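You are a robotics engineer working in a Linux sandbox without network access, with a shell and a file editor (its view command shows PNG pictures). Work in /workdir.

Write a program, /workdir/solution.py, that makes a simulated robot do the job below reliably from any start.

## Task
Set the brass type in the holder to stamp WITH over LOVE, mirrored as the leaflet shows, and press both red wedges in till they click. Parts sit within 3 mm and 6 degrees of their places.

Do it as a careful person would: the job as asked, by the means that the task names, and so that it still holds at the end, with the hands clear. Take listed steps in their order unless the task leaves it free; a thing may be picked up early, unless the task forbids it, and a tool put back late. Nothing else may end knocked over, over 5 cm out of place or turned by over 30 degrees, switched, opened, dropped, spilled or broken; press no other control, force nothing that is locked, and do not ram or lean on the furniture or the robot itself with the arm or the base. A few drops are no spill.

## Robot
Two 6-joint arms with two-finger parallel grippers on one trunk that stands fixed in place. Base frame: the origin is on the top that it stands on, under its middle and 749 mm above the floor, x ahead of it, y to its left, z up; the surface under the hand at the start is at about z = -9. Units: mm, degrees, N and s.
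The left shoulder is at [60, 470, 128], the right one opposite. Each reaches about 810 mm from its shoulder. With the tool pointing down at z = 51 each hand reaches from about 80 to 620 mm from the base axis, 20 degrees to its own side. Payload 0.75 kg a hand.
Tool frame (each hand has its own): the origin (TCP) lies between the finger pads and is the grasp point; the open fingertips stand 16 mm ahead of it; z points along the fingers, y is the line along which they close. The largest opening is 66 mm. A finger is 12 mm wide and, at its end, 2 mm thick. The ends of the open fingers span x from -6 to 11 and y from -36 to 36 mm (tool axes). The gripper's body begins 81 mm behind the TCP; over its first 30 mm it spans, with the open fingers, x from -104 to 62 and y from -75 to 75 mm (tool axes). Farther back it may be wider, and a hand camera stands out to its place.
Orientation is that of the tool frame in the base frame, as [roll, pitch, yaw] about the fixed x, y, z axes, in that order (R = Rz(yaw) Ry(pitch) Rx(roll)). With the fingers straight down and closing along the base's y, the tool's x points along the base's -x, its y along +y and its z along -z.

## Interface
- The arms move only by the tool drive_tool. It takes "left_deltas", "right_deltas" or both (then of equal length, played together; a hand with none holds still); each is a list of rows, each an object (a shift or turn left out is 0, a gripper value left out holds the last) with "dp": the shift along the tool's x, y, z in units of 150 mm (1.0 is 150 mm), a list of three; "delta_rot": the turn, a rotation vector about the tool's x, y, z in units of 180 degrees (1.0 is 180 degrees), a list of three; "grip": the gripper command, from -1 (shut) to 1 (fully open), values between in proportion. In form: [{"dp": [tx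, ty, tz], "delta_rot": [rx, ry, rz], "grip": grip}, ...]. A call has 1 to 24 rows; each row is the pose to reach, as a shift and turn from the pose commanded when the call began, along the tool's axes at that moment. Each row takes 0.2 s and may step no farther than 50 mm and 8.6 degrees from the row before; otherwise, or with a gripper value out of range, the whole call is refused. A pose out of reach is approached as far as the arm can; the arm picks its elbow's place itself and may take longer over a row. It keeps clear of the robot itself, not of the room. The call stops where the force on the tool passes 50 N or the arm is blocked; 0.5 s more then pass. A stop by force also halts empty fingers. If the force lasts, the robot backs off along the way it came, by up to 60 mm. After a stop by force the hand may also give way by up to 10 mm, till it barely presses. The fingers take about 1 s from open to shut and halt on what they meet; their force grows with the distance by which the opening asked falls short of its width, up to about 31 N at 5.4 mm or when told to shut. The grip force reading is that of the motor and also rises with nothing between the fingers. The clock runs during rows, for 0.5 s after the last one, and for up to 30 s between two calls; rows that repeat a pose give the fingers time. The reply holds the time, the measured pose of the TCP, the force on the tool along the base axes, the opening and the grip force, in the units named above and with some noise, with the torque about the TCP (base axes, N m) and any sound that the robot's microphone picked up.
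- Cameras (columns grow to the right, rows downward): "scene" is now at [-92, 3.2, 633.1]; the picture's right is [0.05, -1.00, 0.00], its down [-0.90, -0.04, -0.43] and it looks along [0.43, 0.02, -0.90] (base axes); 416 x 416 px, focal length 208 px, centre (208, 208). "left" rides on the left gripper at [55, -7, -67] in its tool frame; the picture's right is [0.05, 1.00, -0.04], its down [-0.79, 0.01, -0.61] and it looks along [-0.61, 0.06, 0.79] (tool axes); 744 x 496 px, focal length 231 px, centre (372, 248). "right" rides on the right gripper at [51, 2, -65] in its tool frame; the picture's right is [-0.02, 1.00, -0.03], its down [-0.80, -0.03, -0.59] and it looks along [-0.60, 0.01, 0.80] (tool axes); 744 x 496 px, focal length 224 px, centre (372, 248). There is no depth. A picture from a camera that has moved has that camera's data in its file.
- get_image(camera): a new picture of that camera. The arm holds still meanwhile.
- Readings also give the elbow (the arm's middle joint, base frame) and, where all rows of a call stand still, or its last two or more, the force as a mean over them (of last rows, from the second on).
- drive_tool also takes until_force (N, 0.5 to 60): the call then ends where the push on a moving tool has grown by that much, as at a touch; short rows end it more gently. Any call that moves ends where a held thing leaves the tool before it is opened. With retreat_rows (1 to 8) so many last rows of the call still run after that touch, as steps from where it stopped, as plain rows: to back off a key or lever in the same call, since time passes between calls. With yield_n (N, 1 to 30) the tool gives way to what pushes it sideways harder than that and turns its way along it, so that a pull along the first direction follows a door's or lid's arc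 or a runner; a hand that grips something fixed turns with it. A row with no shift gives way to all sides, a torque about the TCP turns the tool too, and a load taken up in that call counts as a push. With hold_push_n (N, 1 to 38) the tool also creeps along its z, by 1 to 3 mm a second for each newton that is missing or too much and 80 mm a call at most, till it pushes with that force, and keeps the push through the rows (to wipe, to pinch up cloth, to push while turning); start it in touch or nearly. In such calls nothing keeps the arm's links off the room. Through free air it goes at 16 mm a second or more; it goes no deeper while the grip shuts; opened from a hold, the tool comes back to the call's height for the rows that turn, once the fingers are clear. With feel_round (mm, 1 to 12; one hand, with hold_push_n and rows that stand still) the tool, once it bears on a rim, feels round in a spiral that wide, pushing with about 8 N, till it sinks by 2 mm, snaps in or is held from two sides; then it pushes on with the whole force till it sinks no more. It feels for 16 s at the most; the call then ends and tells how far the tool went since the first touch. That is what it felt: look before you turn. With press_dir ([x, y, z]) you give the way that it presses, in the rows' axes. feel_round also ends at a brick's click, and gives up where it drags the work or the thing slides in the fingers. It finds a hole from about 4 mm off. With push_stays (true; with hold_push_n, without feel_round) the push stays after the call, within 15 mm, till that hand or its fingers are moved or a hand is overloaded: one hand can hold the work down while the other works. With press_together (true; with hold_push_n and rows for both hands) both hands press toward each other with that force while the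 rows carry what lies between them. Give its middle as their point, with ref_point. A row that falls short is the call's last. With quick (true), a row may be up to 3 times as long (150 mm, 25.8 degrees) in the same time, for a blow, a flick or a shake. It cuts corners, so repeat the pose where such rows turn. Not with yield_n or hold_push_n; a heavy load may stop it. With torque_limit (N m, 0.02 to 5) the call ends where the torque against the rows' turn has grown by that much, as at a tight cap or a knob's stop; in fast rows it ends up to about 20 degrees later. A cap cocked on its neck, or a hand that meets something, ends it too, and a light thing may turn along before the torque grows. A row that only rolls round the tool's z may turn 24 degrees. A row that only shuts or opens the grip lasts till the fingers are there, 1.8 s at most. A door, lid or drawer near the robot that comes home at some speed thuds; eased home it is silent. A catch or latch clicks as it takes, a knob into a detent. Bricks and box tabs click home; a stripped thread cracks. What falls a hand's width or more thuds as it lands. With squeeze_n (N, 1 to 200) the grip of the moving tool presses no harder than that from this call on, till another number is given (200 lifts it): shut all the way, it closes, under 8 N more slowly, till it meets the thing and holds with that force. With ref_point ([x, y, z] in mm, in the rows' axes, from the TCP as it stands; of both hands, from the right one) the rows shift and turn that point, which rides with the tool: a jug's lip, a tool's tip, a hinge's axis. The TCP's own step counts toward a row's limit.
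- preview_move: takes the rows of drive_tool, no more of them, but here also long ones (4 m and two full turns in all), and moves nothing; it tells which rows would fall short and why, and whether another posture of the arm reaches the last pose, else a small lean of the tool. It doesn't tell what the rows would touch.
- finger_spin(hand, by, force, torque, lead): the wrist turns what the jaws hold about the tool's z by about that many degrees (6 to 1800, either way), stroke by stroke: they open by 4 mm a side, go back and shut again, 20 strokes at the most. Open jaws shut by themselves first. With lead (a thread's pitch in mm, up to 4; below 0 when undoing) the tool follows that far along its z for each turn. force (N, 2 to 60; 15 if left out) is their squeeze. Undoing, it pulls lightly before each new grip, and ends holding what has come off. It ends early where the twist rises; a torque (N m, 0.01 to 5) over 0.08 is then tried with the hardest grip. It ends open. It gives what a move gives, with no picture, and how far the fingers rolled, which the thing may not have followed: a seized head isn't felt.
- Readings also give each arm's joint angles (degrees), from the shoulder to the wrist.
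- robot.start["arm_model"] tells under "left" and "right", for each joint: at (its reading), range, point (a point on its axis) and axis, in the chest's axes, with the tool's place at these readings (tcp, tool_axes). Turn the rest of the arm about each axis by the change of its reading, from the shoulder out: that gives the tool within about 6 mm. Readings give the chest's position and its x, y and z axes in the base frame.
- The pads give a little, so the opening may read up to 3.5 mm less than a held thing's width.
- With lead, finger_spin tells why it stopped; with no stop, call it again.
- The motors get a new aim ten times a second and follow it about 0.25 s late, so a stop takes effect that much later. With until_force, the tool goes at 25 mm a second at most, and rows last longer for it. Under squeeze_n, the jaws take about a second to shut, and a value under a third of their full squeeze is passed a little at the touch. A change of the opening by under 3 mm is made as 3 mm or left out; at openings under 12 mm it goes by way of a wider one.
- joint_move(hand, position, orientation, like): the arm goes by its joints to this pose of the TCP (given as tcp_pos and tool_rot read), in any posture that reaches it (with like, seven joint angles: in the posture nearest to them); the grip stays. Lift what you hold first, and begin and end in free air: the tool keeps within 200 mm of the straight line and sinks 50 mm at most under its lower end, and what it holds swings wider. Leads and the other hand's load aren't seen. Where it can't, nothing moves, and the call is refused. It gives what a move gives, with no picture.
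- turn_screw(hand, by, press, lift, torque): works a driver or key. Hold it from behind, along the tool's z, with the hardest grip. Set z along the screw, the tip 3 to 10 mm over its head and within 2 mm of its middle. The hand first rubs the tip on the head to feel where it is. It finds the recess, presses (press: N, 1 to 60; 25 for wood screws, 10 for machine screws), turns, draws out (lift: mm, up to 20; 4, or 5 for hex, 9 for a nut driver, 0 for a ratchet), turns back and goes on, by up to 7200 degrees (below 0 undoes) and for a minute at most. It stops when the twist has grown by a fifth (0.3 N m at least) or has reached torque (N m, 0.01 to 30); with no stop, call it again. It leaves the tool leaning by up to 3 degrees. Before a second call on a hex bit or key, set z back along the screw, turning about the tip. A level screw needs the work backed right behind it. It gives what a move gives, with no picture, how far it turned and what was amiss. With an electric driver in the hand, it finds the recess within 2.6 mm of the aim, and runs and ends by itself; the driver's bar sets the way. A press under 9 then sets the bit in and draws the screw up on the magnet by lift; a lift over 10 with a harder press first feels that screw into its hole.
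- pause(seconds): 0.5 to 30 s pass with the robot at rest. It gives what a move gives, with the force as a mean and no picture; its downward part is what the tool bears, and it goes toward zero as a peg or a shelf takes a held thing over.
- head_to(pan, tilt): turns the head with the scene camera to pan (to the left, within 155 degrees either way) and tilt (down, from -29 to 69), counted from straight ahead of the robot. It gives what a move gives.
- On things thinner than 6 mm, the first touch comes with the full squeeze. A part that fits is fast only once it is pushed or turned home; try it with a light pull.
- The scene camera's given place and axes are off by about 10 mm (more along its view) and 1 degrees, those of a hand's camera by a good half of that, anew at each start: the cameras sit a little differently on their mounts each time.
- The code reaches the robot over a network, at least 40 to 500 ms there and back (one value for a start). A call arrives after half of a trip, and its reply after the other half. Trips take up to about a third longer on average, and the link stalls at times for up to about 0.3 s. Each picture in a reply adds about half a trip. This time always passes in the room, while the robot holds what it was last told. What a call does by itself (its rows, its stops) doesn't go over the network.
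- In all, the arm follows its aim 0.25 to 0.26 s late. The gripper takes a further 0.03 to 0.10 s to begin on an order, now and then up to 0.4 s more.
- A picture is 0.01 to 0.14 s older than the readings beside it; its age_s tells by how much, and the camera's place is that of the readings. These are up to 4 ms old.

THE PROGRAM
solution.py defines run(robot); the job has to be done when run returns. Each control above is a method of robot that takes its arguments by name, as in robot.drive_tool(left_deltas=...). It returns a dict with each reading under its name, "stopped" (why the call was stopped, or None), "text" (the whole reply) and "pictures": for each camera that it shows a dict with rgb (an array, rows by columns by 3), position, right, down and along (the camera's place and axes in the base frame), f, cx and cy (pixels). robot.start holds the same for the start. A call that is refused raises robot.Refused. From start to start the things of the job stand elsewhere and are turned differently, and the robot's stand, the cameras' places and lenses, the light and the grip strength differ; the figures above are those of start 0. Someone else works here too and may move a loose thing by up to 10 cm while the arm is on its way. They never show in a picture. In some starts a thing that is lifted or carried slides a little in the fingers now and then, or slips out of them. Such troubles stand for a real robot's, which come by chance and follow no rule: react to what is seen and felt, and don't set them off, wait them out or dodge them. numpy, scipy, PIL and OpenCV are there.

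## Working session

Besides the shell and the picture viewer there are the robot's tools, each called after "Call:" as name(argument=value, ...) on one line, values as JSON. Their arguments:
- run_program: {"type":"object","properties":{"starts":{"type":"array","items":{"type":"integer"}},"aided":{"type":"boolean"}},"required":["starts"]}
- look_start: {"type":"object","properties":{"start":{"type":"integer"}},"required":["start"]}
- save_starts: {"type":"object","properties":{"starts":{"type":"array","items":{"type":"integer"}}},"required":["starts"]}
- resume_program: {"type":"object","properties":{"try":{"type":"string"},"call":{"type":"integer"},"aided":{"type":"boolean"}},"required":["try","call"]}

Start 0 reads:
time: 0.0
left_tcp_pos: [351.3, 326.2, 274.4]
left_tool_rot: [179.5, -0.7, 179.9]
left_force: [-0.2, -1.0, 1.4]
left_torque: [0.06, 0.05, -0.04]
left_opening: 65.9
left_gripper_force: 0.0
left_joint angles: [26.3, -5.5, 0.0, 87.5, -0.1, 98.9, 26.2]
left_elbow: [88.1, 455.9, 432.3]
right_tcp_pos: [395.1, -468.8, 203.0]
right_tool_rot: [179.9, -0.8, -179.7]
right_force: [-0.4, -0.3, 0.7]
right_torque: [-0.02, 0.0, 0.0]
right_opening: 65.9
right_gripper_force: 0.1
right_joint angles: [0.1, -3.8, 0.0, 99.3, 0.1, 85.4, -0.2]
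right_elbow: [100.1, -469.9, 430.9]
chest position: [-0.1, -0.0, 128.1]
chest axes: [[1.0, 0.0, 0.0], [0.0, 1.0, 0.0], [0.0, 0.0, 1.0]]
head pan, tilt: [2.7, 64.3]
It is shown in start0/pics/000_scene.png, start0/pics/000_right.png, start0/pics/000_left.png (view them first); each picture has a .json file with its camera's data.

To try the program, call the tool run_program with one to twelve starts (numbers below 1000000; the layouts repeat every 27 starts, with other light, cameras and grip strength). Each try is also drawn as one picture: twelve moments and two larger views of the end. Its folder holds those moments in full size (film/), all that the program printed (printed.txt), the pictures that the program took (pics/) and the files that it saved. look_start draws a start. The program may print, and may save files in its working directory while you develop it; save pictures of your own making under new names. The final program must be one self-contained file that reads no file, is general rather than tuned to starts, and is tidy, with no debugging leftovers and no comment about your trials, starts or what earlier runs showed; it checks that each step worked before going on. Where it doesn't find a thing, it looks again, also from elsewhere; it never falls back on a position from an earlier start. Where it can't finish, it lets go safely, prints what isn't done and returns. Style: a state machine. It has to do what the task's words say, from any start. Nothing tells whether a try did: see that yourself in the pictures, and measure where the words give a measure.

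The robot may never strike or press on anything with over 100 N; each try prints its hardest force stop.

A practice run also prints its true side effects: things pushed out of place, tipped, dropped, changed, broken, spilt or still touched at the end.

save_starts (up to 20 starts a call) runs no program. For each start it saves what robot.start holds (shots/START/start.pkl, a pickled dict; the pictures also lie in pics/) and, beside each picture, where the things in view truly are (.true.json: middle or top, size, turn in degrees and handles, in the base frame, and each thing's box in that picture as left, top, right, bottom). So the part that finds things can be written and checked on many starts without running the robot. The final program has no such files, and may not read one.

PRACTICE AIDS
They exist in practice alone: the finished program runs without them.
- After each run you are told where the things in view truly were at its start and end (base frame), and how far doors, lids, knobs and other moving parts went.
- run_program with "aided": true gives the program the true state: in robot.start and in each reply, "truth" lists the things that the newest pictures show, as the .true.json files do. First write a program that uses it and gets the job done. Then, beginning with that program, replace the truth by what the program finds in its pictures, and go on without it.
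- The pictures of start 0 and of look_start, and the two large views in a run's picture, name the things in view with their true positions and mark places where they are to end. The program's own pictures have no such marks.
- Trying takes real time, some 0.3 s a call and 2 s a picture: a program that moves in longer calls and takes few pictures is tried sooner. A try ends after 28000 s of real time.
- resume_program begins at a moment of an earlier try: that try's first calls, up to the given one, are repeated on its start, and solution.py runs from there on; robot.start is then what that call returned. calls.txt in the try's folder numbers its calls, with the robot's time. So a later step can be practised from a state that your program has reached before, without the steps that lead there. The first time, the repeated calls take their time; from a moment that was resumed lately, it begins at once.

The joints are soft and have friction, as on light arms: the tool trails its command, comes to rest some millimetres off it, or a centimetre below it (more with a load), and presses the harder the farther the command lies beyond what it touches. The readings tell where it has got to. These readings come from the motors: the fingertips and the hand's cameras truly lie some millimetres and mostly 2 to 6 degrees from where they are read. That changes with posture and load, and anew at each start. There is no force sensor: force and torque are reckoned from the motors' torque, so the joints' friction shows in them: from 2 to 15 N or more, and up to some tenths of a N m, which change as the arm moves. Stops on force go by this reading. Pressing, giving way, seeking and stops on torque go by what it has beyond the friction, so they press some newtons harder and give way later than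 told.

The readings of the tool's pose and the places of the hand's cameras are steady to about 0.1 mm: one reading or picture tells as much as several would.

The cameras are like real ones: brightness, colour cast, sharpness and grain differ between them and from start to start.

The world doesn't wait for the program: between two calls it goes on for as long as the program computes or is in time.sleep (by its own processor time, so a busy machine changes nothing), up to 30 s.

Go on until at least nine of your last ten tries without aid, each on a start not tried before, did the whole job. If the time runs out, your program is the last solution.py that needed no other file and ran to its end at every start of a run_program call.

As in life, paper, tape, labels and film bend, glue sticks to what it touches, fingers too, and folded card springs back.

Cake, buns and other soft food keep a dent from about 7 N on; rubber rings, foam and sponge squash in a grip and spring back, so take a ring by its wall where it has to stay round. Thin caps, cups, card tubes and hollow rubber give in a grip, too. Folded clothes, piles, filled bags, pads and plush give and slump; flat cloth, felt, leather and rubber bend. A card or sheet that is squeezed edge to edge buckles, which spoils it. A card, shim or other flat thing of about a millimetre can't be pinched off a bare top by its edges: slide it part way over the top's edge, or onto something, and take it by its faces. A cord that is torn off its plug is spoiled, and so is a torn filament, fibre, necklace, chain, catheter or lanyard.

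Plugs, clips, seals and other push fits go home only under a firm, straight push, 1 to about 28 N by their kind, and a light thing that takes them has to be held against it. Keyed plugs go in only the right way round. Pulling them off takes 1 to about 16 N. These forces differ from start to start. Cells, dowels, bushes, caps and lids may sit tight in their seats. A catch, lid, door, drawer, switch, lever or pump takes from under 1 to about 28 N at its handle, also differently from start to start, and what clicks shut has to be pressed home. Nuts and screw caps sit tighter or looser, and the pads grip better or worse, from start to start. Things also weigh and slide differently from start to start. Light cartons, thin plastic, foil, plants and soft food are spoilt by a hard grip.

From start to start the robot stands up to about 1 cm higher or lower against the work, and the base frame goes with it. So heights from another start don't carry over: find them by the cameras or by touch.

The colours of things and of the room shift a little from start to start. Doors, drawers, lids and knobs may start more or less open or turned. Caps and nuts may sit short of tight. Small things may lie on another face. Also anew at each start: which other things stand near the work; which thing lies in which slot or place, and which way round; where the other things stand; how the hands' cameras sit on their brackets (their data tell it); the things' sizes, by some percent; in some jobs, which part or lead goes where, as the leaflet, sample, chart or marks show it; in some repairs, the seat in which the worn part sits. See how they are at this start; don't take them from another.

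```bash
cd /workdir; ls -laR . | head -50; cat start0/pics/*.json; nproc; free -g; python3 -c "import cv2, numpy, scipy; print(cv2.__version__, numpy.__version__, scipy.__version__)"; pip list 2>/dev/null
```

```text
.:
total 16
drwxr-xr-x  4 agent agent 4096 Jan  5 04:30 .
drwxr-xr-x 22 root  root  4096 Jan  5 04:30 ..
drwxr-xr-x  2 agent agent 4096 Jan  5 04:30 pics
drwxr-xr-x  3 agent agent 4096 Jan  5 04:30 start0

./pics:
total 8
drwxr-xr-x 2 agent agent 4096 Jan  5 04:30 .
drwxr-xr-x 4 agent agent 4096 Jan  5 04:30 ..

./start0:
total 12
drwxr-xr-x 3 agent agent 4096 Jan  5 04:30 .
drwxr-xr-x 4 agent agent 4096 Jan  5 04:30 ..
drwxr-xr-x 2 agent agent 4096 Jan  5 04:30 pics

./start0/pics:
total 1196
drwxr-xr-x 2 agent agent   4096 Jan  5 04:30 .
drwxr-xr-x 3 agent agent   4096 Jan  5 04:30 ..
-rw-r--r-- 1 agent agent    194 Jan  1  1970 000_left.json
-rw-r--r-- 1 agent agent 464317 Jan  1  1970 000_left.png
-rw-r--r-- 1 agent agent    196 Jan  1  1970 000_right.json
-rw-r--r-- 1 agent agent 440903 Jan  1  1970 000_right.png
-rw-r--r-- 1 agent agent    193 Jan  1  1970 000_scene.json
-rw-r--r-- 1 agent agent 292780 Jan  1  1970 000_scene.png
{"position": [297.8, 317.3, 343.0], "right": [-0.0445, 0.9978, 0.048], "down": [0.7967, 0.0064, 0.6044], "along": [0.6028, 0.0651, -0.7952], "f": 230.9, "cx": 372.0, "cy": 248.0, "age_s": 0.038}{"position": [346.1, -466.6, 267.8], "right": [0.0153, 0.9994, 0.0309], "down": [0.8122, -0.0305, 0.5826], "along": [0.5833, 0.0162, -0.8122], "f": 223.5, "cx": 372.0, "cy": 248.0, "age_s": 0.028}{"position": [-92.0, 3.2, 633.1], "right": [0.0475, -0.9989, 0.0], "down": [-0.9002, -0.0428, -0.4334], "along": [0.4329, 0.0206, -0.9012], "f": 208.0, "cx": 208.0, "cy": 208.0, "age_s": 0.053}2
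               total        used        free      shared  buff/cache   available
Mem:               3           0           3           0           0           3
Swap:              0           0           0
4.12.0 2.3.5 1.16.1
```

View /workdir/start0/pics/000_scene.png

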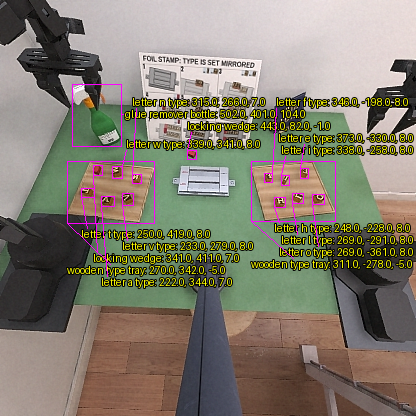

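View /workdir/start0/pics/000_right.png

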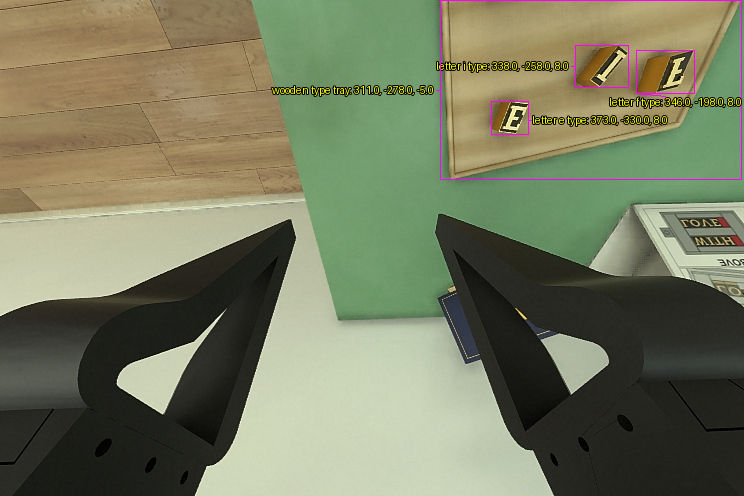

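View /workdir/start0/pics/000_left.png

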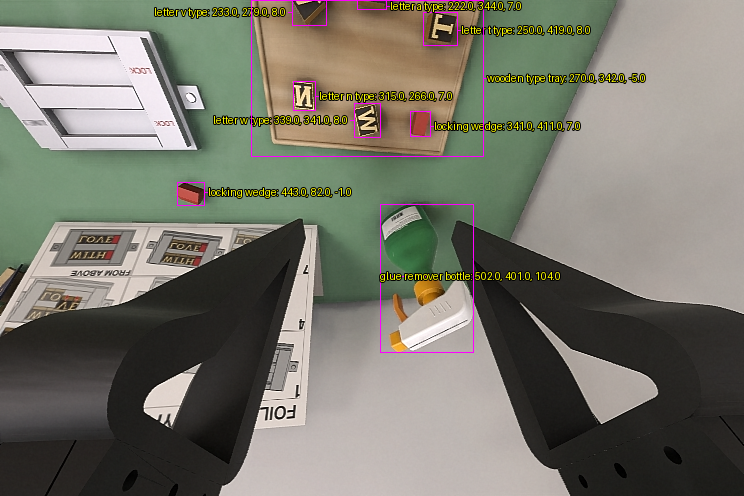

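Call:
save_starts(starts=[0,1,2,3,4,5,6,7,8,9,10,11,12,13,14,15,16,17,18,19])

```text
shots/0: start.pkl, pics/000_scene.true.json, pics/000_right.true.json, pics/000_left.true.json
shots/1: start.pkl, pics/000_scene.true.json, pics/000_right.true.json, pics/000_left.true.json
shots/2: start.pkl, pics/000_scene.true.json, pics/000_right.true.json, pics/000_left.true.json
shots/3: start.pkl, pics/000_scene.true.json, pics/000_right.true.json, pics/000_left.true.json
shots/4: start.pkl, pics/000_scene.true.json, pics/000_right.true.json, pics/000_left.true.json
shots/5: start.pkl, pics/000_scene.true.json, pics/000_right.true.json, pics/000_left.true.json
shots/6: start.pkl, pics/000_scene.true.json, pics/000_right.true.json, pics/000_left.true.json
shots/7: start.pkl, pics/000_scene.true.json, pics/000_right.true.json, pics/000_left.true.json
shots/8: start.pkl, pics/000_scene.true.json, pics/000_right.true.json, pics/000_left.true.json
shots/9: start.pkl, pics/000_scene.true.json, pics/000_right.true.json, pics/000_left.true.json
shots/10: start.pkl, pics/000_scene.true.json, pics/000_right.true.json, pics/000_left.true.json
shots/11: start.pkl, pics/000_scene.true.json, pics/000_right.true.json, pics/000_left.true.json
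shots/12: start.pkl, pics/000_scene.true.json, pics/000_right.true.json, pics/000_left.true.json
shots/13: start.pkl, pics/000_scene.true.json, pics/000_right.true.json, pics/000_left.true.json
shots/14: start.pkl, pics/000_scene.true.json, pics/000_right.true.json, pics/000_left.true.json
shots/15: start.pkl, pics/000_scene.true.json, pics/000_right.true.json, pics/000_left.true.json
shots/16: start.pkl, pics/000_scene.true.json, pics/000_right.true.json, pics/000_left.true.json
shots/17: start.pkl, pics/000_scene.true.json, pics/000_right.true.json, pics/000_left.true.json
shots/18: start.pkl, pics/000_scene.true.json, pics/000_right.true.json, pics/000_left.true.json
shots/19: start.pkl, pics/000_scene.true.json, pics/000_right.true.json, pics/000_left.true.json
```

Call:
look_start(start=1)

```text
time: 0.0
left_tcp_pos: [306.3, 175.9, 290.5]
left_tool_rot: [179.3, -0.5, 179.8]
left_force: [-0.5, 0.4, -0.2]
left_torque: [-0.03, -0.02, 0.01]
left_opening: 65.9
left_gripper_force: 0.1
left_joint angles: [50.0, 6.9, 0.0, 69.2, 0.0, 104.7, 49.8]
left_elbow: [121.2, 397.0, 419.1]
right_tcp_pos: [318.9, -148.7, 228.3]
right_tool_rot: [-179.5, -0.7, -179.8]
right_force: [-0.2, 0.5, 0.1]
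right_torque: [0.01, 0.02, -0.03]
right_opening: 65.9
right_gripper_force: 0.1
right_joint angles: [51.0, 11.1, 0.0, 75.6, 0.2, 94.1, 50.8]
right_elbow: [132.9, -380.1, 410.7]
chest position: [0.2, -0.0, 127.9]
chest axes: [[1.0, -0.0002, 0.0], [0.0002, 1.0, 0.0], [0.0, 0.0, 1.0]]
head pan, tilt: [1.2, 61.6]
pictures: runs/002_start1/pics/000_scene.png, runs/002_start1/pics/000_right.png, runs/002_start1/pics/000_left.png
```

```bash
cd /workdir; cat shots/0/pics/000_scene.true.json | python3 -m json.tool --compact; python3 - <<'E'
import pickle
s=pickle.load(open('shots/0/start.pkl','rb'))
for k,v in s.items():
    if k=='pictures':
        for c,p in v.items(): print(c,{a:(b if a!='rgb' else b.shape) for a,b in p.items()})
    else: print(repr(k),v)
E
```

```text
{"time_s":0.0,"things":[{"name":"letter w type","centre":[339.0,341.0,8.0],"size":[31.0,26.0,24.0],"yaw":14.0,"tilt":0,"foot_top_z":[-4.0,20.0],"box":[112,166,122,178]},{"name":"letter i type","centre":[338.0,-258.0,8.0],"size":[12.0,26.0,24.0],"yaw":-118.0,"tilt":0,"foot_top_z":[-4.0,20.0],"box":[281,175,289,185]},{"name":"letter t type","centre":[250.0,419.0,8.0],"size":[21.0,26.0,24.0],"yaw":175.0,"tilt":0,"foot_top_z":[-4.0,20.0],"box":[81,188,94,197]},{"name":"letter h type","centre":[248.0,-228.0,8.0],"size":[24.0,26.0,24.0],"yaw":98.0,"tilt":0,"foot_top_z":[-4.0,20.0],"box":[274,197,285,207]},{"name":"letter l type","centre":[269.0,-291.0,8.0],"size":[20.0,26.0,24.0],"yaw":153.0,"tilt":0,"foot_top_z":[-4.0,20.0],"box":[292,193,303,203]},{"name":"letter o type","centre":[269.0,-361.0,8.0],"size":[23.0,26.0,24.0],"yaw":-166.0,"tilt":0,"foot_top_z":[-4.0,20.0],"box":[312,194,324,204]},{"name":"letter v type","centre":[233.0,279.0,8.0],"size":[27.0,26.0,24.0],"yaw":35.0,"tilt":0,"foot_top_z":[-4.0,20.0],"box":[122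,193,133,205]},{"name":"letter e type","centre":[373.0,-330.0,8.0],"size":[18.0,26.0,24.0],"yaw":-100.0,"tilt":0,"foot_top_z":[-4.0,20.0],"box":[300,168,308,178]},{"name":"locking wedge","centre":[443.0,82.0,-1.0],"size":[17.0,26.0,22.0],"yaw":-25.0,"tilt":90,"foot_top_z":[-9.0,8.0],"box":[187,150,196,159]},{"name":"locking wedge","centre":[341.0,411.0,7.0],"size":[17.0,26.0,22.0],"yaw":-95.0,"tilt":0,"foot_top_z":[-4.0,18.0],"box":[93,165,102,175]},{"name":"glue remover bottle","centre":[502.0,401.0,104.0],"size":[99.0,52.0,225.0],"yaw":125.0,"tilt":0,"foot_top_z":[-9.0,216.0],"box":[72,84,121,146]},{"name":"letter n type","centre":[315.0,266.0,7.0],"size":[22.0,26.0,22.0],"yaw":-93.0,"tilt":0,"foot_top_z":[-4.0,18.0],"box":[132,174,141,183]},{"name":"wooden type tray","centre":[270.0,342.0,-5.0],"size":[242.0,217.0,8.0],"yaw":-93.0,"tilt":0,"foot_top_z":[-9.0,0.0],"box":[67,161,154,223]},{"name":"wooden type tray","centre":[311.0,-278.0,-5.0],"size":[242.0,217.0,8.0],"yaw":-80.0,"tilt":0,"foot_top_z":[-9.0,0.0],"box":[251,161,335,221]},{"name":"letter a type","centre":[222.0,344.0,7.0],"size":[28.0,26.0,23.0],"yaw":-93.0,"tilt":0,"foot_top_z":[-4.0,19.0],"box":[101,196,114,206]},{"name":"letter f type","centre":[346.0,-198.0,8.0],"size":[17.0,27.0,24.0],"yaw":-80.0,"tilt":0,"foot_top_z":[-4.0,20.0],"box":[264,173,272,182]}]}
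'stopped' None
'text' time: 0.0
left_tcp_pos: [351.3, 326.2, 274.4]
left_tool_rot: [179.5, -0.7, 179.9]
left_force: [-0.2, -1.0, 1.4]
left_torque: [0.06, 0.05, -0.04]
left_opening: 65.9
left_gripper_force: 0.0
left_joint angles: [26.3, -5.5, 0.0, 87.5, -0.1, 98.9, 26.2]
left_elbow: [88.1, 455.9, 432.3]
right_tcp_pos: [395.1, -468.8, 203.0]
right_tool_rot: [179.9, -0.8, -179.7]
right_force: [-0.4, -0.3, 0.7]
right_torque: [-0.02, 0.0, 0.0]
right_opening: 65.9
right_gripper_force: 0.1
right_joint angles: [0.1, -3.8, 0.0, 99.3, 0.1, 85.4, -0.2]
right_elbow: [100.1, -469.9, 430.9]
chest position: [-0.1, -0.0, 128.1]
chest axes: [[1.0, 0.0, 0.0], [0.0, 1.0, 0.0], [0.0, 0.0, 1.0]]
head pan, tilt: [2.7, 64.3]
'time' 0.0
'left_tcp_pos' [351.3, 326.2, 274.4]
'left_tool_rot' [179.5, -0.7, 179.9]
'left_force' [-0.2, -1.0, 1.4]
'left_torque' [0.06, 0.05, -0.04]
'left_opening' 65.9
'left_gripper_force' 0.0
'left_joint angles' [26.3, -5.5, 0.0, 87.5, -0.1, 98.9, 26.2]
'left_elbow' [88.1, 455.9, 432.3]
'right_tcp_pos' [395.1, -468.8, 203.0]
'right_tool_rot' [179.9, -0.8, -179.7]
'right_force' [-0.4, -0.3, 0.7]
'right_torque' [-0.02, 0.0, 0.0]
'right_opening' 65.9
'right_gripper_force' 0.1
'right_joint angles' [0.1, -3.8, 0.0, 99.3, 0.1, 85.4, -0.2]
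'right_elbow' [100.1, -469.9, 430.9]
'chest position' [-0.1, -0.0, 128.1]
'chest axes' [[1.0, 0.0, 0.0], [0.0, 1.0, 0.0], [0.0, 0.0, 1.0]]
'head pan, tilt' [2.7, 64.3]
scene {'position': array([-92. ,   3.2, 633.1]), 'right': array([ 0.0475, -0.9989,  0.    ]), 'down': array([-0.9002, -0.0428, -0.4334]), 'along': array([ 0.4329,  0.0206, -0.9012]), 'f': 208.0, 'cx': 208.0, 'cy': 208.0, 'age_s': 0.053, 'rgb': (416, 416, 3)}
right {'position': array([ 346.1, -466.6,  267.8]), 'right': array([0.0153, 0.9994, 0.0309]), 'down': array([ 0.8122, -0.0305,  0.5826]), 'along': array([ 0.5833,  0.0162, -0.8122]), 'f': 223.5, 'cx': 372.0, 'cy': 248.0, 'age_s': 0.028, 'rgb': (496, 744, 3)}
left {'position': array([297.8, 317.3, 343. ]), 'right': array([-0.0445,  0.9978,  0.048 ]), 'down': array([0.7967, 0.0064, 0.6044]), 'along': array([ 0.6028,  0.0651, -0.7952]), 'f': 230.9, 'cx': 372.0, 'cy': 248.0, 'age_s': 0.038, 'rgb': (496, 744, 3)}
'arm_model' {'left': {'at': [26.34, -5.46, 0.0, 87.46, -0.07, 98.88, 26.21], 'range': [[-175.0, 175.0], [-104.0, 70.0], [0.0, 0.0], [2.0, 178.0], [-175.0, 175.0], [-105.0, 126.0], [-175.0, 175.0]], 'point': [[60.0, 470.0, -48.0], [60.0, 470.0, 0.0], [60.0, 470.0, 0.0], [87.5, 456.4, 304.3], [265.0, 368.5, 332.2], [353.8, 324.6, 346.1], [352.4, 325.4, 241.4]], 'axis': [[0.0, 0.0, -1.0], [0.4436, 0.8962, 0.0], [0.0, 0.0, 0.0], [0.4436, 0.8962, 0.0], [-0.8875, 0.4393, -0.1392], [0.4435, 0.8963, 0.0012], [0.0132, -0.0079, 0.9999]], 'slides': [False, False, False, False, False, False, False], 'tcp': [351.2, 326.2, 146.4], 'tool_axes': [[-0.9999, 0.0011, 0.0124], [0.0012, 1.0, 0.0079], [-0.0124, 0.0079, -0.9999]]}, 'right': {'at': [0.1, -3.79, 0.0, 99.26, 0.14, 85.39, -0.22], 'range': [[-175.0, 175.0], [-104.0, 70.0], [0.0, 0.0], [2.0, 178.0], [-175.0, 175.0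], [-105.0, 126.0], [-175.0, 175.0]], 'point': [[60.0, -470.0, -48.0], [60.0, -470.0, 0.0], [60.0, -470.0, 0.0], [99.6, -469.9, 303.3], [298.7, -469.6, 284.2], [398.2, -469.4, 274.7], [396.6, -469.1, 170.0]], 'axis': [[0.0, 0.0, 1.0], [-0.0018, 1.0, 0.0], [0.0, 0.0, 0.0], [-0.0018, 1.0, 0.0], [0.9954, 0.0018, -0.0954], [-0.0016, 1.0, 0.0024], [-0.0151, 0.0024, -0.9999]], 'slides': [False, False, False, False, False, False, False], 'tcp': [395.3, -468.9, 75.0], 'tool_axes': [[-0.9999, -0.0046, 0.0143], [-0.0045, 1.0, 0.0024], [-0.0143, 0.0024, -0.9999]]}}
```

View /workdir/runs/002_start1/pics/000_right.png

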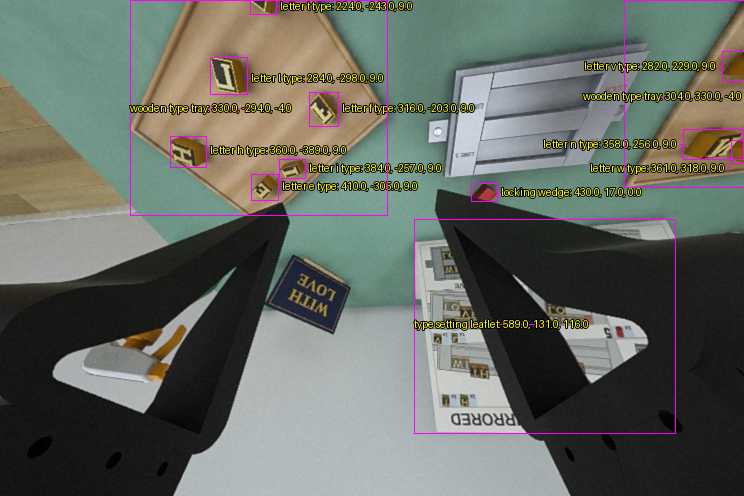

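View /workdir/runs/002_start1/pics/000_left.png

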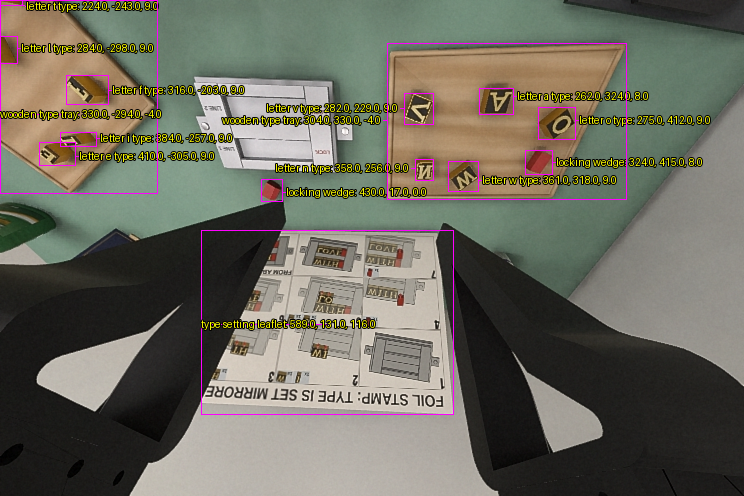

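Call:
save_starts(starts=[20,21,22,23,24,25,26,27,28,29,30,31,32,33,34,35,36,37,38,39])

```text
shots/20: start.pkl, pics/000_scene.true.json, pics/000_right.true.json, pics/000_left.true.json
shots/21: start.pkl, pics/000_scene.true.json, pics/000_right.true.json, pics/000_left.true.json
shots/22: start.pkl, pics/000_scene.true.json, pics/000_right.true.json, pics/000_left.true.json
shots/23: start.pkl, pics/000_scene.true.json, pics/000_right.true.json, pics/000_left.true.json
shots/24: start.pkl, pics/000_scene.true.json, pics/000_right.true.json, pics/000_left.true.json
shots/25: start.pkl, pics/000_scene.true.json, pics/000_right.true.json, pics/000_left.true.json
shots/26: start.pkl, pics/000_scene.true.json, pics/000_right.true.json, pics/000_left.true.json
shots/27: start.pkl, pics/000_scene.true.json, pics/000_right.true.json, pics/000_left.true.json
shots/28: start.pkl, pics/000_scene.true.json, pics/000_right.true.json, pics/000_left.true.json
shots/29: start.pkl, pics/000_scene.true.json, pics/000_right.true.json, pics/000_left.true.json
shots/30: start.pkl, pics/000_scene.true.json, pics/000_right.true.json, pics/000_left.true.json
shots/31: start.pkl, pics/000_scene.true.json, pics/000_right.true.json, pics/000_left.true.json
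shots/32: start.pkl, pics/000_scene.true.json, pics/000_right.true.json, pics/000_left.true.json
shots/33: start.pkl, pics/000_scene.true.json, pics/000_right.true.json, pics/000_left.true.json
shots/34: start.pkl, pics/000_scene.true.json, pics/000_right.true.json, pics/000_left.true.json
shots/35: start.pkl, pics/000_scene.true.json, pics/000_right.true.json, pics/000_left.true.json
shots/36: start.pkl, pics/000_scene.true.json, pics/000_right.true.json, pics/000_left.true.json
shots/37: start.pkl, pics/000_scene.true.json, pics/000_right.true.json, pics/000_left.true.json
shots/38: start.pkl, pics/000_scene.true.json, pics/000_right.true.json, pics/000_left.true.json
shots/39: start.pkl, pics/000_scene.true.json, pics/000_right.true.json, pics/000_left.true.json
```

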